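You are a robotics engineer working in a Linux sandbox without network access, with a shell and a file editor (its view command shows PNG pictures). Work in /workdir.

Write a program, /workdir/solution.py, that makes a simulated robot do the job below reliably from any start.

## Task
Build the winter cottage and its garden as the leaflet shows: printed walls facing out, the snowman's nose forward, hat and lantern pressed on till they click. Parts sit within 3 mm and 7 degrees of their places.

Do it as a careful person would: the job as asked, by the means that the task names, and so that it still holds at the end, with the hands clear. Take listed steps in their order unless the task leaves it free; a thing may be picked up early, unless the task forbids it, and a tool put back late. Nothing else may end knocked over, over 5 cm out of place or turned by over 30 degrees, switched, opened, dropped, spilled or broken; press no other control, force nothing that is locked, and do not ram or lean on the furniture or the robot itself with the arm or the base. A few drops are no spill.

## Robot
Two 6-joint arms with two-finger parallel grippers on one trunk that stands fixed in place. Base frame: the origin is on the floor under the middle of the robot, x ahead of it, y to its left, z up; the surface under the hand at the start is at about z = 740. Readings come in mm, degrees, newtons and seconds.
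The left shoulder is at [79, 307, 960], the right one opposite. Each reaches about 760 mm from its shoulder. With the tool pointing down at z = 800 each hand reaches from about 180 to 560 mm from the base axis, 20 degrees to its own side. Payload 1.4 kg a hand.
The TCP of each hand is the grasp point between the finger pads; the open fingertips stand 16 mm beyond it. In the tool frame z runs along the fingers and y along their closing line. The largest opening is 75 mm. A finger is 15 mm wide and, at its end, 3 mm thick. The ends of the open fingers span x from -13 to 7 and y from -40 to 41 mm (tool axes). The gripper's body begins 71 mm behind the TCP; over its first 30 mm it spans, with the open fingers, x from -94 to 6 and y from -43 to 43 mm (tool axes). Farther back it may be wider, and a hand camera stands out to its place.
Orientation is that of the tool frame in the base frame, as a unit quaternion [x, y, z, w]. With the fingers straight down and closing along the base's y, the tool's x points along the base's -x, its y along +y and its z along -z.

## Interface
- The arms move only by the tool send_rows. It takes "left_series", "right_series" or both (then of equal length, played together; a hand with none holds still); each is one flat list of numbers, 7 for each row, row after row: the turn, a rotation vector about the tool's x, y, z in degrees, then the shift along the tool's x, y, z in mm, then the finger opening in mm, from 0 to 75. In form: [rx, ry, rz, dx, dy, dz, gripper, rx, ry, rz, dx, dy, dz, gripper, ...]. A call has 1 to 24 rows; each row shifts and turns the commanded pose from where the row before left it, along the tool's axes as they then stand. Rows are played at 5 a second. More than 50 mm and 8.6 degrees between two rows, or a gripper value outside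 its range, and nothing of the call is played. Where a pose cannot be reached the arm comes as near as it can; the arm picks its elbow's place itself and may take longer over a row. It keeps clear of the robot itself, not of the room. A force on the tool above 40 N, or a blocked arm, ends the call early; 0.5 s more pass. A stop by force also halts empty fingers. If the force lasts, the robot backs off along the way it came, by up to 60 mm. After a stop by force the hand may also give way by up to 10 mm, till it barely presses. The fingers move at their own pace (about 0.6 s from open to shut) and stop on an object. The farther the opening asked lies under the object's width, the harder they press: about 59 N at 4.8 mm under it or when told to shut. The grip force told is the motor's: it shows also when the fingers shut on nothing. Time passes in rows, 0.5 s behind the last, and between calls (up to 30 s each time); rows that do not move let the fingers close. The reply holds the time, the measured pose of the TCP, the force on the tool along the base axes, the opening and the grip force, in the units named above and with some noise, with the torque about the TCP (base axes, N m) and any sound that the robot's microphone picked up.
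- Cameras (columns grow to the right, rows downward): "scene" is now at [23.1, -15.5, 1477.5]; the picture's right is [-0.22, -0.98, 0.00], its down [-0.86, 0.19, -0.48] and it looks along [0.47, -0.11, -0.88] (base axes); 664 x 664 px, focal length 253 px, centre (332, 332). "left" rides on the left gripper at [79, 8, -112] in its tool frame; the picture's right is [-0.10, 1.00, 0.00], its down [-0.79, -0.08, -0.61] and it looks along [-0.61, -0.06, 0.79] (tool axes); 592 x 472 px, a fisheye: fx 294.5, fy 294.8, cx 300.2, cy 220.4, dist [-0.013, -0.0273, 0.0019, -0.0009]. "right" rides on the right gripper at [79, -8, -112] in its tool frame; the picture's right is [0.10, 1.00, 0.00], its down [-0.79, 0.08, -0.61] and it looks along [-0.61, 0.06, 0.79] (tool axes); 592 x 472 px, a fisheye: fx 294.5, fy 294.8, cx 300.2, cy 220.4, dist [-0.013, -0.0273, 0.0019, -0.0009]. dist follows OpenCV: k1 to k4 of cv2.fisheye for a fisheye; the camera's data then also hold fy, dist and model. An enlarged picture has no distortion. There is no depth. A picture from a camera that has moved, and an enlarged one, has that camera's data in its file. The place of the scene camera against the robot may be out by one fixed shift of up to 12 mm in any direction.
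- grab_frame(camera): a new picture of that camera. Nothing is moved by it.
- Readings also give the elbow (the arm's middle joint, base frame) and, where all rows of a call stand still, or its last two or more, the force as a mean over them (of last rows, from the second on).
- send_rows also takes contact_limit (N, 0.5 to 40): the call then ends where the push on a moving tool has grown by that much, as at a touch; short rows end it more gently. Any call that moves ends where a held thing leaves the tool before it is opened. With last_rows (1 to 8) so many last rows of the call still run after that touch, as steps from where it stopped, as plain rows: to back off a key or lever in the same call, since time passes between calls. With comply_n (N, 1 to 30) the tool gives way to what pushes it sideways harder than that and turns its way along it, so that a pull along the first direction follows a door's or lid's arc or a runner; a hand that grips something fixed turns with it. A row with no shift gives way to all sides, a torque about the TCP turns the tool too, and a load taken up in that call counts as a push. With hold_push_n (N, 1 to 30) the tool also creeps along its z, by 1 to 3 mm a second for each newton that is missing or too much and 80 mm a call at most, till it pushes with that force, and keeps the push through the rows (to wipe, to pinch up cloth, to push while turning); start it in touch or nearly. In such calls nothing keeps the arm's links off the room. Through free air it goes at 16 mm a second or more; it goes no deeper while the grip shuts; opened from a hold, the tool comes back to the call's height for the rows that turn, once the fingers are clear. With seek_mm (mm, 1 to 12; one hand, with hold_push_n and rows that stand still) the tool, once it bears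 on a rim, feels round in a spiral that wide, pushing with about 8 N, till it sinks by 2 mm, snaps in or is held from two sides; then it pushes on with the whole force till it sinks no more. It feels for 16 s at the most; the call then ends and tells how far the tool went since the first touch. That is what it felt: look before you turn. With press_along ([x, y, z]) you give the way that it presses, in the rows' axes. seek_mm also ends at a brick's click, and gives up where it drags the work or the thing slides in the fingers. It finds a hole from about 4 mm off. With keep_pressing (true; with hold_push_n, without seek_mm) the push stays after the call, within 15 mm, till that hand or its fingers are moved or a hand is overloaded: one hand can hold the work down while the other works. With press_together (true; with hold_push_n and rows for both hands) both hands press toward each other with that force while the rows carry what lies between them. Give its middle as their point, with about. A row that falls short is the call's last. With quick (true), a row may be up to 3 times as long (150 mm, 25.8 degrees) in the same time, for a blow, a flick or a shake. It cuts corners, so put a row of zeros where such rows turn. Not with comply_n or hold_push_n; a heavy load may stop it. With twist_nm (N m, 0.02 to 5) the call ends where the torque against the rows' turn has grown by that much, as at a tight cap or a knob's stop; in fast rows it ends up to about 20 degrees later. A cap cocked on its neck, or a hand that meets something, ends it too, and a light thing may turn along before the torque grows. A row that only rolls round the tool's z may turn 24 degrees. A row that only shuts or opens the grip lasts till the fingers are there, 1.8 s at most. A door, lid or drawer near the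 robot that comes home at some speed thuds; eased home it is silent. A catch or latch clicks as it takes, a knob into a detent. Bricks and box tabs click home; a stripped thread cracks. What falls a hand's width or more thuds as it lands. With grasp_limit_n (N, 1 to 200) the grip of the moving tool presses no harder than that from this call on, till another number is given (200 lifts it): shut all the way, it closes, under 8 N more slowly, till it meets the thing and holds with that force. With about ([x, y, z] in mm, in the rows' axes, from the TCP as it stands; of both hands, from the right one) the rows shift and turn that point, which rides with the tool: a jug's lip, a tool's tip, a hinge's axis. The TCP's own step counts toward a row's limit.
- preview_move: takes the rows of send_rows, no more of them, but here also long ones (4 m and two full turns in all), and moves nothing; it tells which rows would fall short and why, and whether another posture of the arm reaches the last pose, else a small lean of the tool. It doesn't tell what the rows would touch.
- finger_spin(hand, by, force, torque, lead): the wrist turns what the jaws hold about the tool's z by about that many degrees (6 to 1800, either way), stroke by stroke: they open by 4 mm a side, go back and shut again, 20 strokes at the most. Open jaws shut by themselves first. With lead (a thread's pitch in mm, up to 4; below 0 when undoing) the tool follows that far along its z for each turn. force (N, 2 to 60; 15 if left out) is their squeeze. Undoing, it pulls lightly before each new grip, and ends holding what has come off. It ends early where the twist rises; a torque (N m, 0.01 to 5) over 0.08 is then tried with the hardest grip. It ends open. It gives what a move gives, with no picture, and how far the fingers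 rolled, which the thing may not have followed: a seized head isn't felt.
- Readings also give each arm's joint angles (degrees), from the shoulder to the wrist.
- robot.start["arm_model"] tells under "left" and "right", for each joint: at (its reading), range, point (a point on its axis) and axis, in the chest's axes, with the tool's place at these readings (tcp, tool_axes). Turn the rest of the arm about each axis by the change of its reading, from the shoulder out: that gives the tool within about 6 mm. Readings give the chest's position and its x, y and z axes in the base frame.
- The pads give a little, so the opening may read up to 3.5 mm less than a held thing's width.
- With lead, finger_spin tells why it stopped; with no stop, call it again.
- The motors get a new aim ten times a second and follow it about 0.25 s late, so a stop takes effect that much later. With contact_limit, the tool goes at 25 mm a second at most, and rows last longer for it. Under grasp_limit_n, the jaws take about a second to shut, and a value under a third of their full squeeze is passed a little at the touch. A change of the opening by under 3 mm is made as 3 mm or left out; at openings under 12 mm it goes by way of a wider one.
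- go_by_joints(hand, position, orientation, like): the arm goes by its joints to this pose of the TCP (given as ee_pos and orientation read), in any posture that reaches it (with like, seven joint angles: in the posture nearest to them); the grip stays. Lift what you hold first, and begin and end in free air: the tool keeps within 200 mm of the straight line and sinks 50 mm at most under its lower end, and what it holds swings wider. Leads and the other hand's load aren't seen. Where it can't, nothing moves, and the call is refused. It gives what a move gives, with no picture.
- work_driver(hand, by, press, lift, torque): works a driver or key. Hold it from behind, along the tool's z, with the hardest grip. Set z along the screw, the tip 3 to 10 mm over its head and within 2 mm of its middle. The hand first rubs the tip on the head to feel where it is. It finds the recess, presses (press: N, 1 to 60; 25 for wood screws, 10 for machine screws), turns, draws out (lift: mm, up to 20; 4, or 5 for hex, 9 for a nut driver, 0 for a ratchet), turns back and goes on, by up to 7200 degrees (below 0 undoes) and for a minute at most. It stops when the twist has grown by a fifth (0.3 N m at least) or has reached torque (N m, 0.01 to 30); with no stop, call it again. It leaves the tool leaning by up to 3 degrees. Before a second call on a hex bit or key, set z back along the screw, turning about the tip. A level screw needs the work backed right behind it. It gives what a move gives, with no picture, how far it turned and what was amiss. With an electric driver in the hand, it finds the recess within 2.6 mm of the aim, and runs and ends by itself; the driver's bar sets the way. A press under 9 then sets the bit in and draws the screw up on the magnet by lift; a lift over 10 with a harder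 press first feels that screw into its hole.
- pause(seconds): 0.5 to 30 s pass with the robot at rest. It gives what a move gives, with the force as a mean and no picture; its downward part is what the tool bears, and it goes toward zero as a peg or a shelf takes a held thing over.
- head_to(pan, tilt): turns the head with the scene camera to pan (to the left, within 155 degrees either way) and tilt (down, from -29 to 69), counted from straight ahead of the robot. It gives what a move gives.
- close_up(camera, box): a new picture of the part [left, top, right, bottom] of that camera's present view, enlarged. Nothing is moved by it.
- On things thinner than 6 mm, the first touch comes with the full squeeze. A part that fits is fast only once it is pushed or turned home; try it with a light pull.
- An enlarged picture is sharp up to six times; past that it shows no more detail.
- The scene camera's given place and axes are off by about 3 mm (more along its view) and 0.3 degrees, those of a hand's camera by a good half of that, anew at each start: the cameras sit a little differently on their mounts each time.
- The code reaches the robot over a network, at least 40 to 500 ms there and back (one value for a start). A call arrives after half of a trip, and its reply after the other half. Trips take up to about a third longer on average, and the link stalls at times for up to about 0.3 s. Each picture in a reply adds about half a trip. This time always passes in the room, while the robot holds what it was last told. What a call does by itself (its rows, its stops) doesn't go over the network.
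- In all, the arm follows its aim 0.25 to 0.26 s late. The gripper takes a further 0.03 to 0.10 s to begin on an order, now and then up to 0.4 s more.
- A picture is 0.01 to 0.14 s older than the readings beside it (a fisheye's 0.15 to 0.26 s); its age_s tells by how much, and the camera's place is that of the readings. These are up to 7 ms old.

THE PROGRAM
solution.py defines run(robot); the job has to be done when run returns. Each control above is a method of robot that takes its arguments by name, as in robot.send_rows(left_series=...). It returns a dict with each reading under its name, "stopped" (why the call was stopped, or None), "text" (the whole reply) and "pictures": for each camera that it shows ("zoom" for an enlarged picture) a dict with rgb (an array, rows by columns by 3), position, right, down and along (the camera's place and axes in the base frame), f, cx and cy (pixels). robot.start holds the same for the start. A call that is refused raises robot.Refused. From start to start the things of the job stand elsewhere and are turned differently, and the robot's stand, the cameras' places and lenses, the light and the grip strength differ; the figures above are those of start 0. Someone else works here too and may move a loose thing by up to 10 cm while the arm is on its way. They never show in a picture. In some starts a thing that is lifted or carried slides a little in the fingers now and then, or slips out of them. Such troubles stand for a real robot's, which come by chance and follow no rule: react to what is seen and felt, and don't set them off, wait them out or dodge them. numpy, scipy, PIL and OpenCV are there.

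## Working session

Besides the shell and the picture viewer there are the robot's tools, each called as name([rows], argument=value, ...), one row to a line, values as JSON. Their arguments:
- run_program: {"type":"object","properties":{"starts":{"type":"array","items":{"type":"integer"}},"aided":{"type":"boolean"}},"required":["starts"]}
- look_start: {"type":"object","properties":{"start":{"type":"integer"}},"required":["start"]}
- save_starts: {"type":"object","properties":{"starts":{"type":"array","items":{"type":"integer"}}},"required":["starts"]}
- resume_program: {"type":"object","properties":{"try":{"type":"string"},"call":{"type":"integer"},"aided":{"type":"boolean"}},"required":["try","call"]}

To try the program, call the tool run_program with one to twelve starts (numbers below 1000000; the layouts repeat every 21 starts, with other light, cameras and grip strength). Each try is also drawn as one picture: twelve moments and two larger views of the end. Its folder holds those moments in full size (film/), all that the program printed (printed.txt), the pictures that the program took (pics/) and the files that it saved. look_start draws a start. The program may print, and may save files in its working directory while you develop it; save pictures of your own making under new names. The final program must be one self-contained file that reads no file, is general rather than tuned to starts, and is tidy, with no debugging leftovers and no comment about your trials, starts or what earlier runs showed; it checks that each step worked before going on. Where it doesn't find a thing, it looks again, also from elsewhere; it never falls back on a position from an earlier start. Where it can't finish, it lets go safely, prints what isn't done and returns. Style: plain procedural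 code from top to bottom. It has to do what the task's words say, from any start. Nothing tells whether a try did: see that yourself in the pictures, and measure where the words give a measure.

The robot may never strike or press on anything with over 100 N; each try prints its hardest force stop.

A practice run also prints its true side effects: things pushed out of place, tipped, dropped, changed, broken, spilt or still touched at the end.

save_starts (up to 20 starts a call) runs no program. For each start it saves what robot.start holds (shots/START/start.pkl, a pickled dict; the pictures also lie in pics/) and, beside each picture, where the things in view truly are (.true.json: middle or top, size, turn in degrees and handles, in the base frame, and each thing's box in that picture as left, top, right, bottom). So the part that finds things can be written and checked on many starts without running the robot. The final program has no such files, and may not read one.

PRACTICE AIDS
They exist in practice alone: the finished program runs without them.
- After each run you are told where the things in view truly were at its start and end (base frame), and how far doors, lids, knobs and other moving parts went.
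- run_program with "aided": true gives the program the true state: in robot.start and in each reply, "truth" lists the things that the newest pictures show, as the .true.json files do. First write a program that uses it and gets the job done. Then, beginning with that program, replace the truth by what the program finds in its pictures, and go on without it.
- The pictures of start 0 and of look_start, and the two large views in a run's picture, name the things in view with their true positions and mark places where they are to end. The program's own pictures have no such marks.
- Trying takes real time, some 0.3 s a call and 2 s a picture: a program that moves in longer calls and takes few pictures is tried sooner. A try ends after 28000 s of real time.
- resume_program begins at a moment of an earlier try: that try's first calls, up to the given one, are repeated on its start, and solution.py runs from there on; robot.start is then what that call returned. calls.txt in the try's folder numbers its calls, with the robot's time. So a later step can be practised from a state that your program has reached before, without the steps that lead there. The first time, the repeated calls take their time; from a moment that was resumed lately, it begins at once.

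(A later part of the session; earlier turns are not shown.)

View /workdir/pics/a.png

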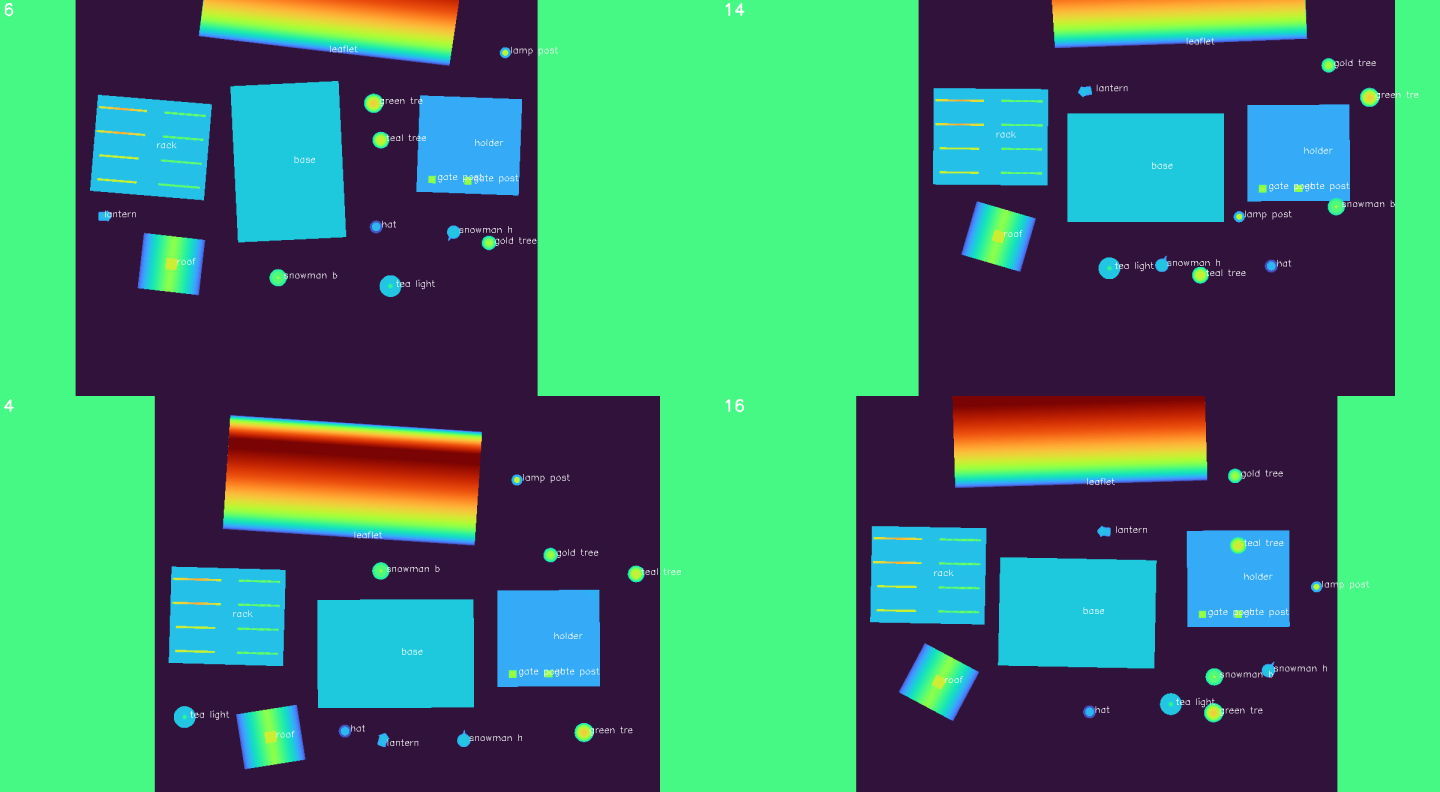

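```bash
cd /workdir; ls dev; wc -l dev/*.py
```

```text
act.py
arm.py
base_exp.py
build.py
cells.pkl
dev.py
e1.py
e10.py
e11.py
e12.py
e13.py
e14.py
e2.py
e3.py
e4.py
e5.py
e6.py
e7.py
e8.py
e9.py
ed.py
find.py
geo.py
head.py
kin.py
lib.py
log.sh
look.py
map.py
ortho.py
pl.py
pl2.py
plan.py
room.py
shapes.py
sheet.py
starts.pkl
survey.py
vis.py
   424 dev/act.py
   278 dev/arm.py
    50 dev/base_exp.py
    10 dev/build.py
   107 dev/dev.py
    38 dev/e1.py
   138 dev/e10.py
    23 dev/e11.py
    18 dev/e12.py
    20 dev/e13.py
    22 dev/e14.py
    15 dev/e2.py
    26 dev/e3.py
    48 dev/e4.py
    51 dev/e5.py
    42 dev/e6.py
    36 dev/e7.py
    22 dev/e8.py
    48 dev/e9.py
     7 dev/ed.py
   118 dev/find.py
   175 dev/geo.py
     8 dev/head.py
   112 dev/kin.py
    52 dev/lib.py
   222 dev/look.py
    13 dev/map.py
    20 dev/ortho.py
    29 dev/pl.py
    27 dev/pl2.py
   178 dev/plan.py
    96 dev/room.py
   174 dev/shapes.py
    14 dev/sheet.py
   150 dev/survey.py
   194 dev/vis.py
  3005 total
```

```bash
cd /workdir/dev; cat head.py kin.py geo.py shapes.py
```

```text
import cv2
import numpy as np
from scipy.ndimage import gaussian_filter1d, maximum_filter1d
from scipy.spatial import ConvexHull
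from scipy.spatial.transform import Rotation

PIXEL_CENTRE = 0.5
TABLE = 740.0


# ---------------------------------------------------------------- poses and the arms' geometry

SIDE = {"left": 1.0, "right": -1.0}
JOINT_RANGE = np.array([[-148, 173], [-88, 118], [2, 175], [-88, 88], [2, 178], [-118, 118.0]])
UPPER, FORE, BEND = 264.0, np.hypot(60, 245), np.arctan2(60, 245)
REACH = 512.0
DOWN = np.diag([-1.0, 1, -1])


def rot(vector):
    """Rotation matrix of a rotation vector in radians."""
    x, y, z = vector
    a = np.sqrt(x * x + y * y + z * z)
    K = np.array([[0, -z, y], [z, 0, -x], [-y, x, 0.0]])
    if a < 1e-9:
        return np.eye(3) + K
    return np.eye(3) + np.sin(a) / a * K + (1 - np.cos(a)) / (a * a) * K @ K


def rotvec(R):
    return Rotation.from_matrix(R).as_rotvec()


def turn(axis, degrees):
    axis = np.eye(3)["xyz".index(axis)] if isinstance(axis, str) else np.asarray(axis, float)
    return rot(axis * np.radians(degrees))


def pose(R=None, p=(0, 0, 0)):
    T = np.eye(4)
    if R is not None:
        T[:3, :3] = R
    T[:3, 3] = p
    return T


def inv(T):
    return pose(T[:3, :3].T, -T[:3, :3].T @ T[:3, 3])


def apply(T, points):
    return np.asarray(points, float) @ T[:3, :3].T + T[:3, 3]


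def arm_frames(hand, q):
    """Joint points, joint axes and the tool's pose at joint angles q (degrees)."""
    s = SIDE[hand]
    points = np.array([[60, 300 * s, 919.1], [80, 300 * s, 960], [80, 300 * s, 1224], [20, 300 * s, 1469],
                       [20, 300 * s, 1543], [20, 300 * s, 1543.0]])
    axes = np.array([[0, 0, -s], [0, 1, 0], [0, 1, 0], [0, 1, 0], [-s, 0, 0], [0, 1, 0.0]])
    T = np.eye(4)
    for i in range(6):
        R = turn(axes[i], q[i])
        step = pose(R, points[i] - R @ points[i])
        points[i], axes[i] = apply(T, points[i]), T[:3, :3] @ axes[i]
        T = T @ step
    return points, axes, T @ pose(np.array([[1, 0, 0], [0, 0, -s], [0, s, 0]]), (64, 133.7 * s, 1543))


def forward(hand, q):
    return arm_frames(hand, q)[2]


def wrist_place(hand, T):
    """Tool poses as: first joint, reach and height of the fourth joint, its pitch, fifth and sixth joint."""
    s = SIDE[hand]
    wrist = T[..., :3, 3] - 44 * T[..., :3, 0] - 166.3 * T[..., :3, 2] - (60, 300 * s, 960)
    azimuth = np.arctan2(wrist[..., 1], wrist[..., 0])
    c, n = np.cos(azimuth)[..., None], np.sin(azimuth)[..., None]
    out, aside, up = c * T[..., 0, :3] + n * T[..., 1, :3], c * T[..., 1, :3] - n * T[..., 0, :3], T[..., 2, :3]
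    pitch = np.arctan2(out[..., 2], up[..., 2]) % (2 * np.pi)
    hinge = np.cos(pitch)[..., None] * out - np.sin(pitch)[..., None] * up
    return np.stack([np.degrees(-s * azimuth), np.hypot(wrist[..., 0], wrist[..., 1]) - 20 - 74 * np.sin(pitch),
                     wrist[..., 2] - 74 * np.cos(pitch), np.degrees(pitch),
                     np.degrees(np.arccos(np.clip(-s * aside[..., 2], -1, 1))),
                     np.degrees(np.arctan2(s * hinge[..., 1], hinge[..., 0]))], -1)


def joints_at(place):
    """Joint angles, elbow up, for such a place; one that is too far is drawn in at the same height."""
    q1, r, h, pitch, q5, q6 = np.moveaxis(place, -1, 0)
    r = np.minimum(r, np.sqrt(np.maximum((REACH + 2) ** 2 - h * h, 1)))
    c = np.clip((r * r + h * h - UPPER ** 2 - FORE ** 2) / (2 * UPPER * FORE), -1, 1)
    q2 = np.degrees(np.arctan2(r, h) - np.arctan2(FORE * np.sqrt(1 - c * c), UPPER + FORE * c))
    q3 = np.degrees(np.arccos(c) + BEND)
    return np.stack([q1, q2, q3, pitch - q2 - q3, q5, q6], -1)


def inverse(hand, T):
    return joints_at(wrist_place(hand, T))


def read_pose(reply, hand):
    return pose(Rotation.from_quat(reply[hand + "_orientation"]).as_matrix(), reply[hand + "_ee_pos"])


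def read_joints(reply, hand):
    return np.array(reply[hand + "_joint angles"], float)[[0, 1, 3, 4, 5, 6]]


def best_joints(reply, hand):
    """The joint angles that agree best with the rounded readings of joints, elbow and tool."""
    q = read_joints(reply, hand)
    points, axes, T = arm_frames(hand, q)
    told = read_pose(reply, hand)
    tool = np.radians(np.cross(axes, T[:3, 3] - points)).T
    elbow = np.radians(np.cross(axes, points[2] - points)).T * [1, 1, 0, 0, 0, 0]
    A = np.vstack([np.eye(6) / 0.035, tool / 0.08, elbow / 0.35])
    b = np.hstack([np.zeros(6), (told[:3, 3] - T[:3, 3]) / 0.08, (reply[hand + "_elbow"] - points[2]) / 0.35])
    return q + np.linalg.lstsq(A, b, rcond=None)[0]


# ---------------------------------------------------------------- shapes

def solid(points):
    """A convex piece: its faces as half-spaces, and a sphere around it."""
    points = np.asarray(points, float)
    faces = np.unique(ConvexHull(points).equations.round(5), axis=0)
    centre = (points.min(0) + points.max(0)) / 2
    return {"normals": faces[:, :3], "offsets": faces[:, 3], "centre": centre, "corners": points,
            "radius": np.linalg.norm(points - centre, axis=1).max()}


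def box(x0, x1, y0, y1, z0, z1):
    return np.array([[x, y, z] for x in (x0, x1) for y in (y0, y1) for z in (z0, z1)], float)


def ring(r, z, n=24, centre=(0, 0)):
    a = np.arange(n) * 2 * np.pi / n
    return np.stack([centre[0] + r * np.cos(a), centre[1] + r * np.sin(a), np.full(n, float(z))], 1)


def line_marks(a, b, step=2.0, bright=(0, 0, 0), trim=0.6):
    """Points along a straight edge, as rows of: point, tangent, way to the brighter side (zero if unknown)."""
    a, b = np.asarray(a, float), np.asarray(b, float)
    length = np.linalg.norm(b - a)
    n = max(2, int(round(length / step)))
    trim = min(trim, length / 4)
    t = (b - a) / length
    points = a + np.outer(trim + (np.arange(n) + 0.5) / n * (length - 2 * trim), t)
    return np.hstack([points, np.tile(t, (n, 1)), np.tile(bright, (n, 1))])


def loop_marks(corners, step=2.0, bright=0):
    """Edges of a closed outline; for a level, counter-clockwise one, bright is +1 inside or -1 outside."""
    corners = np.asarray(corners, float)
    marks = []
    for a, b in zip(corners, np.roll(corners, -1, 0)):
        inward = np.cross([0, 0, 1], b - a) / np.linalg.norm(b - a)
        marks.append(line_marks(a, b, step, bright * inward))
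    return np.vstack(marks)


def circle_marks(r, z, centre=(0, 0), step=2.0, bright=0):
    n = max(16, int(2 * np.pi * r / step))
    out = ring(1, 0, n)
    return np.hstack([ring(r, z, n, centre), np.cross([0, 0, 1], out), -bright * out])


def rectangle(cx, cy, lx, ly, z):
    return [(cx - lx / 2, cy - ly / 2, z), (cx + lx / 2, cy - ly / 2, z),
            (cx + lx / 2, cy + ly / 2, z), (cx - lx / 2, cy + ly / 2, z)]


def surface_points(corners, step):
    """Points with normals spread over the faces of a convex piece."""
    hull = ConvexHull(corners)
    rows = []
    for triangle, face in zip(hull.simplices, hull.equations):
        a, b, c = hull.points[triangle]
        n = int(np.ceil(max(np.linalg.norm(b - a), np.linalg.norm(c - a), np.linalg.norm(c - b)) / step * 1.5))
        i, j = np.nonzero(np.add.outer(np.arange(n + 1), np.arange(n + 1)) <= n)
        points = a + np.outer(i / n, b - a) + np.outer(j / n, c - a)
        rows.append(np.hstack([points, np.tile(face[:3], (len(i), 1))]))
    rows = np.vstack(rows)
    return rows[np.unique(np.round(rows[:, :3] / step + 0.21), axis=0, return_index=True)[1]]


def whole(solids, marks, contour, skin, materials):
    corners = np.vstack([piece["corners"] for piece in solids])
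    centre = (corners.min(0) + corners.max(0)) / 2
    return {"solids": solids, "marks": np.vstack([np.zeros((0, 9))] + list(marks)), "skin": skin,
            "contour": np.array(contour, float).reshape(-1, 4), "materials": np.array(materials, "U6"),
            "corners": corners, "centre": centre, "radius": np.linalg.norm(corners - centre, axis=1).max()}


def shape(pieces, marks=(), contour=(), step=3.0):
    """pieces: (corners of a convex piece, its material); marks: edges; contour: profile of the round faces."""
    solids = [solid(corners) for corners, _ in pieces]
    skin, materials = [], []
    for corners, material in pieces:
        rows = surface_points(corners, step)
        rows = rows[distance_to(solids, rows[:, :3] + 0.4 * rows[:, 3:]) > 0]
        skin.append(rows)
        materials += [material] * len(rows)
    return whole(solids, marks, contour, np.vstack(skin), materials)


def turned_shape(sections, circles, pieces=(), marks=(), step=2.0):
    """A round part. sections: convex (radius, height) profiles with materials; circles: its sharp rims."""
    contour, pieces = [], list(pieces)
    for profile, material in sections:
        pieces.append((np.vstack([ring(r, z, 20) for r, z in profile]), material))
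        for (r0, z0), (r1, z1) in zip(profile, profile[1:]):
            length = np.hypot(r1 - r0, z1 - z0)
            n = max(1, int(round(length / 1.2)))
            for t in (np.arange(n) + 0.5) / n:
                contour.append((r0 + t * (r1 - r0), z0 + t * (z1 - z0), (z1 - z0) / length, (r0 - r1) / length))
    marks = list(marks) + [circle_marks(r, z, step=1.4) for r, z in circles]
    return shape(pieces, marks, contour, step)


def joined(members):
    """One shape made of several (shape, pose)."""
    marks, skin, solids = [], [], []
    for form, T in members:
        R = T[:3, :3].T
        marks.append(np.hstack([apply(T, form["marks"][:, :3]), form["marks"][:, 3:6] @ R, form["marks"][:, 6:] @ R]))
        skin.append(np.hstack([apply(T, form["skin"][:, :3]), form["skin"][:, 3:] @ R]))
        solids += [solid(apply(T, piece["corners"])) for piece in form["solids"]]
    return whole(solids, marks, [], np.vstack(skin), np.hstack([form["materials"] for form, _ in members]))


def distance_to(solids, points):
    """Distance of each point from the nearest piece (negative inside; never too large)."""
    best = np.full(len(points), np.inf)
    for piece in solids:
        best = np.minimum(best, (points @ piece["normals"].T + piece["offsets"]).max(1))
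    return best


def hidden(solids, eye, points, grow):
    """Which points are hidden from the eye by the pieces, these grown by so many mm."""
    out = np.zeros(len(points), bool)
    rays = points - eye
    squares = (rays * rays).sum(1)
    for piece in solids:
        t = np.clip(rays @ (piece["centre"] - eye) / squares, 0, 1)
        near = np.linalg.norm(eye + t[:, None] * rays - piece["centre"], axis=1) < piece["radius"] + abs(grow)
        near = np.nonzero(near & ~out)[0]
        if len(near) == 0:
            continue
        start = piece["normals"] @ eye + piece["offsets"] - grow
        slope = rays[near] @ piece["normals"].T
        slope[np.abs(slope) < 1e-9] = 1e-9
        t = -start / slope
        enter = np.where(slope < 0, t, 0).max(1)
        leave = np.where(slope > 0, t, 1).min(1)
        out[near] = np.maximum(enter, 0) < np.minimum(leave, 1)
    return out


def covered(screens, eye, points):
    """screens: (shape, pose, margin) of everything that may stand in the way."""
    out = np.zeros(len(points), bool)
    rays = points - eye
    squares = (rays * rays).sum(1)
    for form, T, margin in screens:
        middle = apply(T, form["centre"]) - eye
        t = np.clip(rays @ middle / squares, 0, 1)
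        near = np.nonzero(~out & (np.linalg.norm(t[:, None] * rays - middle, axis=1) < form["radius"] + abs(margin)))[0]
        if len(near):
            back = inv(T)
            out[near] = hidden(form["solids"], apply(back, eye), apply(back, points[near]), margin)
    return out


def visible_marks(form, T, eye, screens=()):
    """The edges of a shape at pose T that the eye sees, in the base frame."""
    local = apply(inv(T), eye)
    marks = [form["marks"]]
    if len(form["contour"]):
        r, z, nr, nz = form["contour"].T
        c = (nr * r + nz * (z - local[2])) / np.maximum(nr * np.hypot(local[0], local[1]), 1e-9)
        ok = np.abs(c) < 0.98
        for sign in (-1, 1):
            a = np.arctan2(local[1], local[0]) + sign * np.arccos(c[ok])
            points = np.stack([r[ok] * np.cos(a), r[ok] * np.sin(a), z[ok]], 1)
            tangents = np.cross(np.stack([nr[ok] * np.cos(a), nr[ok] * np.sin(a), nz[ok]], 1), points - local)
            tangents /= np.linalg.norm(tangents, axis=1, keepdims=True)
            marks.append(np.hstack([points, tangents, 0 * points]))
    marks = np.vstack(marks)
    marks = marks[~hidden(form["solids"], local, marks[:, :3], -0.08)]
    marks = np.hstack([apply(T, marks[:, :3]), marks[:, 3:6] @ T[:3, :3].T, marks[:, 6:] @ T[:3, :3].T])
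    return marks[~covered(screens, eye, marks[:, :3])]


# ---------------------------------------------------------------- the kit

SLOTS = {"door": (0, 0.5, 0), "back": (0, 69.5, 180), "left": (-38.5, 35, -90), "right": (38.5, 35, 90),
         "front left": (-68, -76, 0), "front right": (68, -76, 0),
         "far left": (-117, -34, -90), "far right": (117, -34, 90)}
HOLES = {"green tree": (-94, 56), "teal tree": (94, 56), "gold tree": (-78, -16), "lamp post": (-38, -38),
         "snowman body": (70, -34)}
GATE = [(-23, -76), (23, -76)]
RECESS = (0, 35)
RACK_SLOTS = [(x, y) for x in (-52, 52) for y in (-60, -20, 20, 60)]
HOLDER_HOLES = [(-60, 55), (0, 55), (60, 55), (-60, -5), (0, -5)]
HOLDER_POSTS = [(-60, -59), (0, -59)]


def paint(form, material, x0, x1, y0, y1, z0, z1):
    inside = ((form["skin"][:, :3] >= (x0, y0, z0)) & (form["skin"][:, :3] <= (x1, y1, z1))).all(1)
    form["materials"] = np.where(inside, material, form["materials"])


def base_shape():
    marks = [loop_marks(rectangle(0, 0, 260, 180, 0), 6, 1), circle_marks(18.7, 0, RECESS, 3, -1)]
    for x, y, angle in SLOTS.values():
        marks.append(loop_marks(rectangle(x, y, *((3.6, 41) if angle % 180 else (41, 3.6)), 0), 3, -1))
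    marks += [circle_marks(9.5, 0, hole, 2.5, -1) for hole in HOLES.values()]
    marks += [loop_marks(rectangle(x, y, 13, 13, 0), 2.5, -1) for x, y in GATE]
    form = shape([(box(-130, 130, -90, 90, -18, 0), "")], marks, step=7)
    paint(form, "snow", -129, 129, -89, 89, -1, 1)
    paint(form, "", -45, 45, -82, 75, -1, 1)
    for x, y in HOLES.values():
        paint(form, "", x - 11, x + 11, y - 11, y + 11, -1, 1)
        paint(form, "hole", x - 6, x + 6, y - 6, y + 6, -1, 1)
    return form


def rack_shape():
    marks = [loop_marks(rectangle(0, 0, 190, 160, 0), 6)]
    return shape([(box(-95, 95, -80, 80, -16, 0), "")], marks, step=7)


def holder_shape():
    marks = [loop_marks(rectangle(0, 0, 170, 160, 0), 6)] + [circle_marks(9.5, 0, c, 2.5, -1) for c in HOLDER_HOLES]
    return shape([(box(-85, 85, -80, 80, -12, 0), "")], marks, step=7)


def leaflet_shape():
    sheet = rectangle(0, 148.5, 420, 297, 0)
    corners = apply(pose(turn("x", 60)), sheet)
    marks = loop_marks(sheet, 8, 1) @ np.kron(np.eye(3), turn("x", 60).T)
    return whole([solid(np.vstack([corners, corners * (1, 0, 0) + (0, 190, 0)]))], [marks], [], None, [])


def upright(outline, y):
    return [(x, y, z) for x, z in outline]


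def flat_shape(outlines, edge, material, prints=()):
    """A part of 3 mm board with a tab: convex outlines, the outer edge, and printed fields on the face toward -y."""
    tab = [(-20, 0), (-20, -10), (20, -10), (20, 0)]
    pieces = [(np.array(upright(o, -1.5) + upright(o, 1.5), float), material) for o in list(outlines) + [tab]]
    marks = [loop_marks(upright(edge + tab, y)) for y in (-1.5, 1.5)]
    marks += [line_marks((x, -1.5, z), (x, 1.5, z), 1.0, trim=0.3) for x, z in edge + tab[1:3]]
    for _, x0, x1, z0, z1 in prints:
        marks.append(loop_marks(upright([(x0, z0), (x1, z0), (x1, z1), (x0, z1)], -1.5)))
    form = shape(pieces, marks)
    if prints:
        paint(form, "blue", -39, 39, -2, -1.4, 1, 97)
    for colour, x0, x1, z0, z1 in prints:
        paint(form, "", x0 - 2, x1 + 2, -2, -1.4, z0 - 2, z1 + 2)
        paint(form, colour, x0 + 3, x1 - 3, -2, -1.4, z0 + 3, z1 - 3)
    return form


def wall_shape(outline, prints):
    return flat_shape([outline], outline, "", prints)


def fence_shape():
    pickets = [[(x + 4, 0), (x + 4, 26.5), (x, 30.5), (x - 4, 26.5), (x - 4, 0)] for x in range(30, -31, -12)]
    rails = [[(-34, z0), (34, z0), (34, z1), (-34, z1)] for z0, z1 in ((0, 7), (16, 21))]
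    edge = [(34, 0)]
    for picket in pickets:
        edge += [(picket[0][0], 21)] + picket[1:4] + [(picket[4][0], 21)]
    return flat_shape(pickets + rails, edge + [(-34, 0)], "white")


def roof_shape():
    pieces, marks = [(box(-9, 9, -9, 9, 44, 75), "")], []
    for s in (-1, 1):
        section = [(0, 53.1), (51 * s, 2.1), (48.9 * s, 0), (0, 48.9)]
        pieces.append((np.array(upright(section, -46) + upright(section, 46)), "purple"))
        marks += [line_marks((x, -46, z), (x, 46, z)) for x, z in section[1:3]]
        marks += [line_marks(*upright(ends, y)) for y in (-46, 46) for ends in (section[:2], section[2:])]
        marks += [line_marks((9 * s, y, 45), (9 * s, y, 75)) for y in (-9, 9)]
    form = shape(pieces, marks + [loop_marks(rectangle(0, 0, 18, 18, 75))], step=4)
    paint(form, "", -16, 16, -47, 47, 0, 76)
    paint(form, "white", -7, 7, -45, -10, 46, 54)
    paint(form, "white", -7, 7, 10, 45, 46, 54)
    form["materials"][form["skin"][:, 5] < 0.3] = ""
    return form


def ball(r, centre, z0, z1, height=None):
    """Profile of a ball between two heights."""
    a = np.linspace(*np.arcsin(np.clip((np.array([z0, z1]) - centre) / (height or r), -0.995, 0.995)), 8)
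    return list(zip(r * np.cos(a), centre + (height or r) * np.sin(a)))


def tube(r, z0, z1):
    return [(r, z0), (r, z1)]


def tree_shape(colour, radius, height):
    cone = [(radius - 1.2, 17), (radius - 0.2, 22), (5.4, height - 11), (0.5, height)]
    return turned_shape([(tube(9, 0, 13), ""), (tube(5, 13, 17), ""), (cone, colour)],
                        [(9, 0), (9, 13), (radius - 1.2, 17)], step=2.5)


def head_shape():
    nose = apply(pose(turn("x", 90), (0, 0, 8.3)), np.vstack([ring(2.2, 10.5, 8), ring(0.5, 17, 8)]))
    marks = [line_marks((2.1 * s, -11, 8.3), (0.5 * s, -17, 8.3), 0.5) for s in (-1, 1)]
    form = turned_shape([(ball(11, 8.5, 0, 17), "white")], [(7, 17), (2.4, 17)], [(nose, "orange")], marks, 1.0)
    paint(form, "", -3.5, 3.5, -3.5, 3.5, -1, 18)
    for x in (-4.2, 4.2):
        paint(form, "black", x - 0.7, x + 0.7, -12, -5, 11.4, 12.8)
    paint(form, "black", -1.6, 1.6, -1.6, 1.6, -1, 18)
    return form


def gate_post_shape():
    marks = [loop_marks(rectangle(0, 0, 12, 12, z), 1.5) for z in (0, 44)]
    marks += [line_marks((x, y, 0), (x, y, 44)) for x in (-6, 6) for y in (-6, 6)]
    return turned_shape([(ball(4.5, 48, 44, 52.5), "white")], [], [(box(-6, 6, -6, 6, 0, 44), "red")], marks)


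def kit_shapes():
    gable = [(40, 0), (40, 58), (0, 98), (-40, 58), (-40, 0)]
    side = [(32.5, 0), (32.5, 56.5), (-32.5, 56.5), (-32.5, 0)]
    return {
        "base": base_shape(), "rack": rack_shape(), "holder": holder_shape(), "leaflet": leaflet_shape(),
        "door gable": wall_shape(gable, [("red", -13.5, 13.5, 0.5, 45)]),
        "window gable": wall_shape(gable, [("yellow", -31, -7, 17, 45), ("yellow", 7, 31, 17, 45)]),
        "side wall": wall_shape(side, [("yellow", -14.5, 14.5, 16, 44)]),
        "fence": fence_shape(), "roof": roof_shape(), "gate post": gate_post_shape(), "snowman head": head_shape(),
        "green tree": tree_shape("green", 16, 97), "teal tree": tree_shape("teal", 14, 79),
        "gold tree": tree_shape("gold", 12, 61),
        "tea light": turned_shape([(tube(18, 0, 17), "white"), ([(2, 17), (4, 24), (3, 30), (0.5, 36)], "orange")],
                                  [(18, 0), (18, 17)]),
        "snowman body": turned_shape([(tube(9, 0, 13), "white"), (ball(14.3, 25.5, 13, 37), "white"),
                                      (tube(9.6, 37, 39.5), "red"), (tube(2, 39.5, 63.5), "")],
                                     [(9, 0), (9.6, 37), (9.6, 39.5), (2, 63.5)]),
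        "lamp post": turned_shape([(tube(9, 0, 13), "black"), ([(5.2, 13), (5.2, 25), (3.3, 30)], "black"),
                                   (tube(3.3, 30, 62), "black"), (tube(4.7, 62, 64.5), "black"),
                                   (tube(2, 64.5, 70), "black")], [(9, 0), (9, 13), (4.7, 62), (4.7, 64.5), (2, 70)]),
        "hat": turned_shape([(tube(10.5, 0, 1.6), "black"), ([(6.6, 1.6), (7, 13.5)], "black")],
                            [(10.5, 0), (10.5, 1.6), (7, 13.5)], step=1.5),
        "lantern": turned_shape([(tube(7, 0, 9), "yellow"), ([(7, 9), (7.8, 14)], "yellow"),
                                 ([(8.8, 14), (8.8, 15), (1.5, 21)], "black")], [(7, 0), (3, 0), (7.8, 14), (8.8, 14)], step=1.5)}


def finger_corners(sign, opening):
    tip = [(16, -3, 3), (-4, -22, 6), (-30, -46, 13)]
    root = [(-30, -46, 13), (-52, -94, 23), (-70, -94, 23)]
    return [np.array([(x, sign * (opening / 2 + y), z) for z, back, thick in rows for x in (back, 7)
                      for y in (0, thick)], float) for rows in (tip, root)]


def hand_shape(hand, opening):
    y = 8 * SIDE[hand]
    pieces = finger_corners(-1, opening) + finger_corners(1, opening)
    pieces += [box(-94, 6, -43, 43, -88, -66), np.vstack([ring(30, z, 8, (-44, 0)) for z in (-145, -88)]),
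               box(-20, 72, y - 8, y + 8, -128, -117)]
    return whole([solid(corners) for corners in pieces], [], [], None, [])
```

```bash
cd /workdir/dev; cat arm.py room.py
```

```text
# ---------------------------------------------------------------- where a hand truly is

STIFFNESS = np.array([80, 80, 80, 10, 10, 10.0])  # N m per radian
FRICTION = np.array([0.34, 0.98, 0.45, 0.5, 0.6, 0.5])  # degrees by which a turning joint trails its aim
SCATTER = np.array([0.09, 0.1, 0.17, 0.17, 0.09, 0.09])  # degrees by which a short step goes astray
MIDDLE = np.array([450.0, 0, 760])
ERRORS = np.hstack([  # how far each unknown of an arm may be off: its stand, its camera's seat, then those of slack()
    (9, 9, 3), [0.007] * 3, [1.5] * 3, [0.004] * 3, [0.12] * 6, (1.5, 0.6, 0.7, 3.5, 1.8, 2.2), [0.3] * 4, [0.12] * 2,
    [0.07] * 3])
PASSING, OFFSETS = slice(12, 18), slice(18, 24)


def new_arm(start, hand):
    """What is known of an arm. Its joints' offsets turn the hand about the TCP of the start rather than shift it."""
    q, mixing = best_joints(start, hand), np.eye(len(ERRORS))
    arm = {"hand": hand, "q": q, "aim": q, "way": np.zeros(6), "bias": np.array([0, -0.2, 0, 0, 0, 0]), "opening": 75.0,
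           "snapped": False, "width": start[hand + "_width"], "holds": None, "lens": make_view(start["pictures"][hand])}
    mixing[:3, OFFSETS] = -levers(arm, q)
    arm.update(errors=np.hstack([0 * ERRORS[:-3], -0.13, -0.07, -0.03]), doubt=mixing @ np.diag(ERRORS ** 2) @ mixing.T,
               seat=inv(forward(hand, q)) @ arm["lens"]["T"])
    return arm


def slack(hand, q, way):
    """How the links stand off their motors per unit of: passing errors, offsets, sag, and play under load and motion."""
    points, axes, T = arm_frames(hand, q)
    lever = -np.cross(axes, apply(T, (-30, 0, -90)) - points)[:, 2]
    E = np.eye(6)
    return np.hstack([E, E, (E * lever / (300, 300, 300, 100, 100, 100))[:, 1:5], (E * np.tanh(lever / 15))[:, 3:5],
                      (E * way)[:, [0, 4, 5]]])


def stand(arm):
    return shifted(np.eye(4), MIDDLE, arm["errors"][:6])


def link_angles(arm):
    return arm["q"] + slack(arm["hand"], arm["q"], arm["way"]) @ arm["errors"][12:]


def tool_pose(arm):
    return stand(arm) @ forward(arm["hand"], link_angles(arm))


def camera_pose(arm):
    return tool_pose(arm) @ shifted(arm["seat"], arm["seat"][:3, 3], arm["errors"][6:12])


def carried(twists, start, end):
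    """Twists (columns) about one point, told about another."""
    return np.vstack([twists[:3] + np.cross(twists[3:].T, end - start).T, twists[3:]])


def camera_effects(arm, pivot):
    """The twist of the hand's camera about the pivot, per unit of each unknown."""
    points, axes, T = arm_frames(arm["hand"], link_angles(arm))
    joints = np.radians(np.vstack([np.cross(axes, pivot - points).T, axes.T]))
    return np.hstack([carried(np.eye(6), MIDDLE, pivot),
                      carried(np.kron(np.eye(2), T[:3, :3]), apply(T, arm["seat"][:3, 3]), pivot),
                      joints @ slack(arm["hand"], arm["q"], arm["way"])])


def camera_doubt(arm, pivot):
    effects = camera_effects(arm, pivot)
    return effects @ arm["doubt"] @ effects.T


def learn_errors(arm, pivot, own, found):
    """Updates an arm's unknowns from a fit of something whose place is known, but for the covariance own."""
    effects = camera_effects(arm, pivot)
    gain = arm["doubt"] @ effects.T @ np.linalg.inv(effects @ arm["doubt"] @ effects.T + own)
    rest = np.eye(len(ERRORS)) - gain @ effects
    doubt = rest @ arm["doubt"] @ rest.T + gain @ (found["cov"] + own) @ gain.T
    arm["errors"], arm["doubt"] = arm["errors"] - gain @ found["twist"], (doubt + doubt.T) / 2


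def note_reply(arm, reply):
    """Takes in new readings; the passing errors fade with the way gone."""
    q = best_joints(reply, arm["hand"])
    step = q - arm["q"]
    kept = np.ones(len(ERRORS))
    kept[PASSING] = np.exp(-np.linalg.norm(step) / 60) * np.where(np.abs(step) > 0.1, 0.9, 1)
    arm["errors"] = kept * arm["errors"]
    arm["doubt"] = arm["doubt"] * np.outer(kept, kept) + np.diag((1 - kept ** 2) * ERRORS ** 2)
    arm["q"], arm["width"] = q, reply[arm["hand"] + "_width"]
    arm["snapped"] = arm["snapped"] or "snap" in reply["text"]


# ---------------------------------------------------------------- moving

def sync_command(cell, arm):
    """Sets the arm's command to where the arm stands."""
    T = forward(arm["hand"], arm["q"])
    arm["aim"] = arm["q"]
    note_reply(arm, cell["robot"].go_by_joints(hand=arm["hand"], position=T[:3, 3].tolist(),
                                               orientation=Rotation.from_matrix(T[:3, :3]).as_quat().tolist()))


def send_aims(cell, arm, aims, **options):
    """Sends the motors through these aims, a row or more for each. Returns why it was stopped, or None."""
    hand, rows = arm["hand"], []
    for aim in aims:
        for n in range(1, 60):
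            poses = [forward(hand, q) for q in np.linspace(arm["aim"], aim, n + 1)]
            steps = [inv(a) @ b for a, b in zip(poses, poses[1:])]
            steps = np.array([np.hstack([np.degrees(rotvec(step[:3, :3])), step[:3, 3]]) for step in steps])
            if np.linalg.norm(steps[:, :3], axis=1).max() < 8.5 and np.linalg.norm(steps[:, 3:], axis=1).max() < 49:
                break
        rows += [step + [float(arm["opening"])] for step in steps.tolist()]
        arm["aim"] = aim
    for part in np.array_split(np.array(rows), (len(rows) + 23) // 24):
        reply = cell["robot"].send_rows(**{hand + "_series": part.ravel().tolist()}, **options)
        note_reply(arm, reply)
        if reply["stopped"]:
            sync_command(cell, arm)
            return reply["stopped"]
    return None


def levers(arm, q, spot=(0, 0, 0)):
    """How a spot, given in the tool's axes, moves per degree of each joint."""
    points, axes, T = arm_frames(arm["hand"], q)
    return np.radians(np.cross(axes, apply(T, spot) - points)).T


def play(cell, arm, links, pushes=None, spot=(0, 0, 0)):
    """Moves through these link angles. The aims lead by the joints' friction, and by what the pushes (N) need.

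    A move without pushes is a free one: it ends at rest, and teaches how far each joint stays off its aim hereabouts.
    """
    at, way, motors, bias = link_angles(arm), arm["way"], arm["q"], arm["bias"]
    span = np.abs(np.array(links) - at).max(0)
    moved = span > (0.1, 0.05, 0.05, 0.05, 0.05, 0.05)
    first = (links[min(2, len(links) - 1)] - at) * moved
    aims = [motors + bias + 0.7 * FRICTION * np.sign(first) * (np.abs(first) > 0.05)] if pushes is None else []
    stretch, since, was = np.zeros(6), motors, way
    for k, q in enumerate(links):
        step = (q - at) * (np.abs(q - at) > 0.03) * moved
        back = step * stretch < 0
        stretch, since, was = step + stretch * ~back, np.where(back, motors, since), np.where(back, way, was)
        way, at = np.where(step != 0, np.sign(step), way), at + step
        motors = at - slack(arm["hand"], at, way) @ arm["errors"][12:]
        aims.append(motors + bias + np.sign(stretch) * FRICTION)
        if pushes is not None:
            aims[-1] = aims[-1] + np.degrees(np.degrees(pushes[k] @ levers(arm, at, spot)) / 1000 / STIFFNESS)
    lead = aims[-1]
    if pushes is None:
        aims += [lead, motors + bias]
    stopped = send_aims(cell, arm, np.clip(aims, JOINT_RANGE[:, 0] + 0.5, JOINT_RANGE[:, 1] - 0.5))
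    step, lag = arm["q"] - since, lead - arm["q"]
    arm["way"] = np.clip(was + step * (np.abs(step) > 0.05) / 0.13, -1, 1)
    if pushes is None and not stopped and np.abs(arm["q"] - motors).max() < 1.2:
        turned = step * np.sign(stretch) > SCATTER
        bias = bias + 0.35 * turned * (lag - np.sign(stretch) * FRICTION - bias)
        arm["bias"] = np.clip(bias, lag - FRICTION - SCATTER, lag + FRICTION + SCATTER).clip(-1, 1)
    return stopped


def on_arc(arm, q, spot, rise):
    """The link angles q, with the shoulder alone turned so that a spot on the tool rises by so many mm."""
    return q + np.eye(6)[1] * rise / levers(arm, q, spot)[2, 1]


def inch(cell, arm, T, spot, within, above=0, per_degree=0.16):
    """Brings a spot on the tool to its place in the pose T by short steps of few joints. Returns the miss that is left.

    With above, it ends that much higher, where the shoulder alone will lower it onto its place.
    """
    misses = []
    while True:
        now, q = tool_pose(arm), link_angles(arm)
        effects = np.vstack([levers(arm, q, spot), arm_frames(arm["hand"], q)[1].T])
        miss = np.hstack([apply(now, spot) - apply(T, spot), np.degrees(rotvec(now[:3, :3] @ T[:3, :3].T))])
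        weights = np.diag([1, 1, 1] + [per_degree] * 3)
        if above:
            arc = effects[:, 1] / effects[2, 1]
            miss, weights[:, 2] = miss - above * arc, -weights @ arc
            weights[2, 2] = 0.16
        effects, miss = weights @ effects, weights @ miss
        trace_inch(arm, miss)
        misses.append(np.linalg.norm(miss))
        stuck = len(misses) > 2 and misses[-1] > max(2.5, 0.8 * misses[-3])
        if misses[-1] < within * (0.92 + 0.08 * len(misses)) or misses[-1] > 12 or stuck or len(misses) > 6:
            return misses[-1]
        choices = []
        for used in np.indices((2,) * 6).reshape(6, -1).T[1:]:
            step = np.linalg.solve((effects * used).T @ (effects * used) + 0.01 * np.eye(6), -(effects * used).T @ miss)
            astray = ((effects * used * SCATTER * (1.7, 1, 1, 1, 1, 1)) ** 2).sum()
            choices.append((((miss + effects @ step) ** 2).sum() + astray, step))
        step = min(choices, key=lambda choice: choice[0])[1]
        arm["asked"] = step
        play(cell, arm, [q + step] * 2)


def eased(length):
    """Shares of a way, row by row, with a soft start and a softer end; length is counted in full steps."""
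    n = int(np.ceil(length)) + 3
    k = np.arange(n)
    speeds = np.minimum(np.minimum(1, 0.45 * (k + 1)), 0.09 * (n - k) ** 1.7)
    return np.cumsum(speeds) / speeds.sum()


def between(A, B, shares, pivot=(0, 0, 0)):
    """Poses on the way from A to B; the pivot, given in their own axes, goes straight."""
    start = apply(A, pivot)
    twist = np.hstack([apply(B, pivot) - start, rotvec(B[:3, :3] @ A[:3, :3].T)])
    return np.array([shifted(A, start, share * twist) for share in shares])


def joints_for(arm, poses):
    return inverse(arm["hand"], inv(stand(arm)) @ np.array(poses))


def follow(cell, arm, poses, pushes=None, spot=(0, 0, 0)):
    return play(cell, arm, joints_for(arm, poses), pushes, spot)


def glide(cell, arm, T, step=20.0):
    """Moves the tool straight to the pose T, by about so many mm a row."""
    A = tool_pose(arm)
    length = max(np.linalg.norm(T[:3, 3] - A[:3, 3]) / step, np.degrees(np.linalg.norm(rotvec(T[:3, :3] @ A[:3, :3].T))) / 6)
    return follow(cell, arm, between(A, T, eased(length)))


def lifted(T, dz):
    return pose(None, (0, 0, dz)) @ T


def set_fingers(cell, arm, opening, **options):
    arm["opening"] = opening
    send_aims(cell, arm, [arm["aim"]], **options)
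    return arm["width"]


def travel(cell, arm, T, opening=None):
    """Takes the hand, with what it holds, over everything to the pose T."""
    hand = arm["hand"]
    cloud = hand_cloud(hand, max(arm["width"], opening or 0))
    if arm["holds"]:
        thing = cell["things"][arm["holds"]]
        cloud = np.vstack([cloud, apply(thing["grip"], thing["form"]["skin"][::2, :3])])
    heights = widened(height_map(cell), 12)
    if np.linalg.norm((tool_pose(arm) - T)[:2, 3]) > 60:
        heights = np.maximum(heights, 98)
    ends = [wrist_place(hand, inv(stand(arm)) @ end) for end in (tool_pose(arm), T)]
    for swing in (0, 50, 100, 150):
        places = np.linspace(*ends, 31)
        places[:, 1] += swing * np.sin(np.linspace(0, np.pi, 31)) ** 0.7
        for _ in range(2):
            poses = np.array([stand(arm) @ forward(hand, q) for q in joints_at(places)])
            points = cloud @ poses[:, :3, :3].transpose(0, 2, 1) + poses[:, None, :3, 3]
            lift = (height_at(heights, points) - points[..., 2]).max(1) + 15
            lift = np.maximum(gaussian_filter1d(maximum_filter1d(lift, 5), 1.0), lift).clip(0)
            places[:, 2] += np.minimum(np.maximum.accumulate(lift), np.maximum.accumulate(lift[::-1])[::-1])
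        if not at_trunk(points[2:-2], 0).any():
            break
    rows = []
    for leg in (np.array([ends[0], places[0]]), places, np.array([places[-1], ends[1]])):
        steps = np.abs(np.diff(leg, axis=0))
        steps = np.maximum(np.linalg.norm(steps[:, :3] * (9, 1, 1), axis=1) / (42 if len(leg) > 2 else 25),
                           np.linalg.norm(steps[:, [0, 3, 4, 5]], axis=1) / 7.5)
        gone = np.hstack([0, np.cumsum(steps)])
        if gone[-1] > 0.02:
            rows += list(np.stack([np.interp(gone[-1] * eased(gone[-1]), gone, column) for column in leg.T], 1))
    if opening is not None:
        arm["opening"] = opening
    return play(cell, arm, joints_at(np.array(rows))) if rows else None


def parking(hand):
    return pose(turn("z", 55 * SIDE[hand]) @ DOWN, (200, 500 * SIDE[hand], 1000))


def park(cell, arm):
    if np.linalg.norm(tool_pose(arm)[:3, 3] - parking(arm["hand"])[:3, 3]) > 30:
        travel(cell, arm, parking(arm["hand"]))


# ---------------------------------------------------------------- room for the hand

MAP_CORNER, MAP_SIZE = np.array([0, -750]), (950, 1450)
CLOUDS = {}


def hand_cloud(hand, opening):
    """Points all over the hand and wrist, in the tool's axes."""
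    key = hand, int(np.ceil(opening / 2))
    if key not in CLOUDS:
        pieces = [piece["corners"] for piece in hand_shape(hand, 2 * key[1])["solids"]]
        pieces += [np.vstack([ring(r, z, 8, (89, 11 * SIDE[hand])) for r, z in ball(18, -123, -141, -105)]),
                   np.vstack([ring(42, z, 8, (-44, 0)) for z in (-205, -145)])]
        CLOUDS[key] = np.vstack([np.vstack([corners, surface_points(corners, 5 if corners[:, 2].max() > 0 else 10)[:, :3]])
                                 for corners in pieces])
    return CLOUDS[key]


def at_trunk(points, margin):
    """Whether points lie at or under the plate that carries the robot's arms, or at their shoulders."""
    x, y, z = np.moveaxis(points, -1, 0)
    plate = (x < 164 + margin) & (np.abs(y) < 405 + margin) & (z < 856 + margin)
    return plate | (np.hypot(x - 72, np.abs(y) - 300) < 54 + margin) & (z < 1020)


def relief(thing):
    """The top of a thing in mm over the table, on a grid of 1 mm: (where it lies on the map, heights)."""
    if thing.get("relief") is None or thing["relief"][0] is not thing["T"]:
        corners = apply(thing["T"], thing["form"]["corners"])[:, :2] - MAP_CORNER
        low = np.clip(corners.min(0), 0, MAP_SIZE).astype(int)
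        high = np.clip(corners.max(0) + 2, 0, MAP_SIZE).astype(int)
        x, y = np.meshgrid(*(np.arange(a, b, dtype=np.float32) + c for a, b, c in zip(low, high, MAP_CORNER)), indexing="ij")
        heights = np.zeros(x.shape, np.float32)
        for piece in thing["form"]["solids"]:
            normals = piece["normals"] @ thing["T"][:3, :3].T
            top, bottom = np.full(x.shape, np.inf), np.full(x.shape, -np.inf)
            for (nx, ny, nz), offset in zip(normals, piece["offsets"] - normals @ thing["T"][:3, 3] - 0.3):
                z = -(nx * x + ny * y + offset) / (nz if abs(nz) > 1e-6 else 1e-6)
                top, bottom = (np.minimum(top, z), bottom) if nz > -1e-6 else (top, np.maximum(bottom, z))
            heights = np.maximum(heights, np.where(top >= bottom, top - TABLE, 0))
        thing["relief"] = thing["T"], np.s_[low[0]:high[0], low[1]:high[1]], heights.clip(0, 235).round().astype(np.uint8)
    return thing["relief"][1:]


def height_map(cell, but=()):
    """The height of everything over the table; the neighbours' things at both sides count as a low wall."""
    heights = np.zeros(MAP_SIZE, np.uint8)
    if "band" in cell:
        heights[:, :int(cell["band"][0] - MAP_CORNER[1])] = heights[:, int(cell["band"][1] - MAP_CORNER[1]):] = 38
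    for thing in standing(cell, but).values():
        where, top = relief(thing)
        heights[where] = np.maximum(heights[where], top)
    return heights


def widened(heights, by):
    return cv2.dilate(heights, cv2.getStructuringElement(cv2.MORPH_ELLIPSE, (2 * by + 1,) * 2))


def height_at(heights, points):
    i, j = (np.clip(points[..., k] - MAP_CORNER[k] + 0.5, 0, MAP_SIZE[k] - 1).astype(np.int32) for k in (0, 1))
    return heights[i, j] + np.float32(TABLE)


def room_maps(cell, but=()):
    """Height maps with a growing gap kept round the parts; the first must never be entered."""
    heights = height_map(cell, but)
    boards = height_map(cell, [name for name in cell["things"] if name not in BOARDS])
    parts = np.where(heights > boards, heights, 0)
    return np.stack([np.maximum(widened(boards, gap), np.where(widened(parts, gap) > 0, widened(parts, gap) + gap, 0))
                     for gap in (2, 4, 7, 11)], -1)


def strain(arm, poses):
    """How awkward these tool poses are for the arm; infinite where it doesn't reach them with room to spare."""
    places = wrist_place(arm["hand"], inv(stand(arm)) @ poses)
    q = joints_at(places) - arm["errors"][18:24]
    spare = np.minimum(q - JOINT_RANGE[:, 0], JOINT_RANGE[:, 1] - q) - (3, 3, 3, 9, 12, 5)
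    spare[:, 2] = REACH - np.hypot(places[:, 1], np.maximum(np.abs(places[:, 2]), places[:, 2] + 15))
    cost = 3 * np.exp(-spare.clip(0) / 12).sum(1) + ((q[:, 4] - 90) / 60) ** 2 + 0.3 * (q[:, 5] / 90) ** 2
    return np.where((spare > 0).all(1) & (places[:, 1] > 90), cost, np.inf)


def pose_costs(arm, poses, opening, maps):
    """The cost of having the open hand at each pose, having come from above."""
    cost = strain(arm, poses)
    cloud = hand_cloud(arm["hand"], opening).astype(np.float32)
    for group in np.array_split(np.nonzero(np.isfinite(cost))[0], 1 + len(cost) // 400):
        T = poses[group].astype(np.float32)
        points = cloud @ T[:, :3, :3].transpose(0, 2, 1) + T[:, None, :3, 3]
        inside = (height_at(maps, points) + 0.5 > points[..., 2:]).any(1)
        points[..., 2] = np.where(points[..., 2] < 880, points[..., 2] + 50, points[..., 2])
        cost[group] += np.where(inside[:, 0] | at_trunk(points, 6).any(1), np.inf, inside[:, 1:] @ (3, 1.5, 0.5))
    return cost
```

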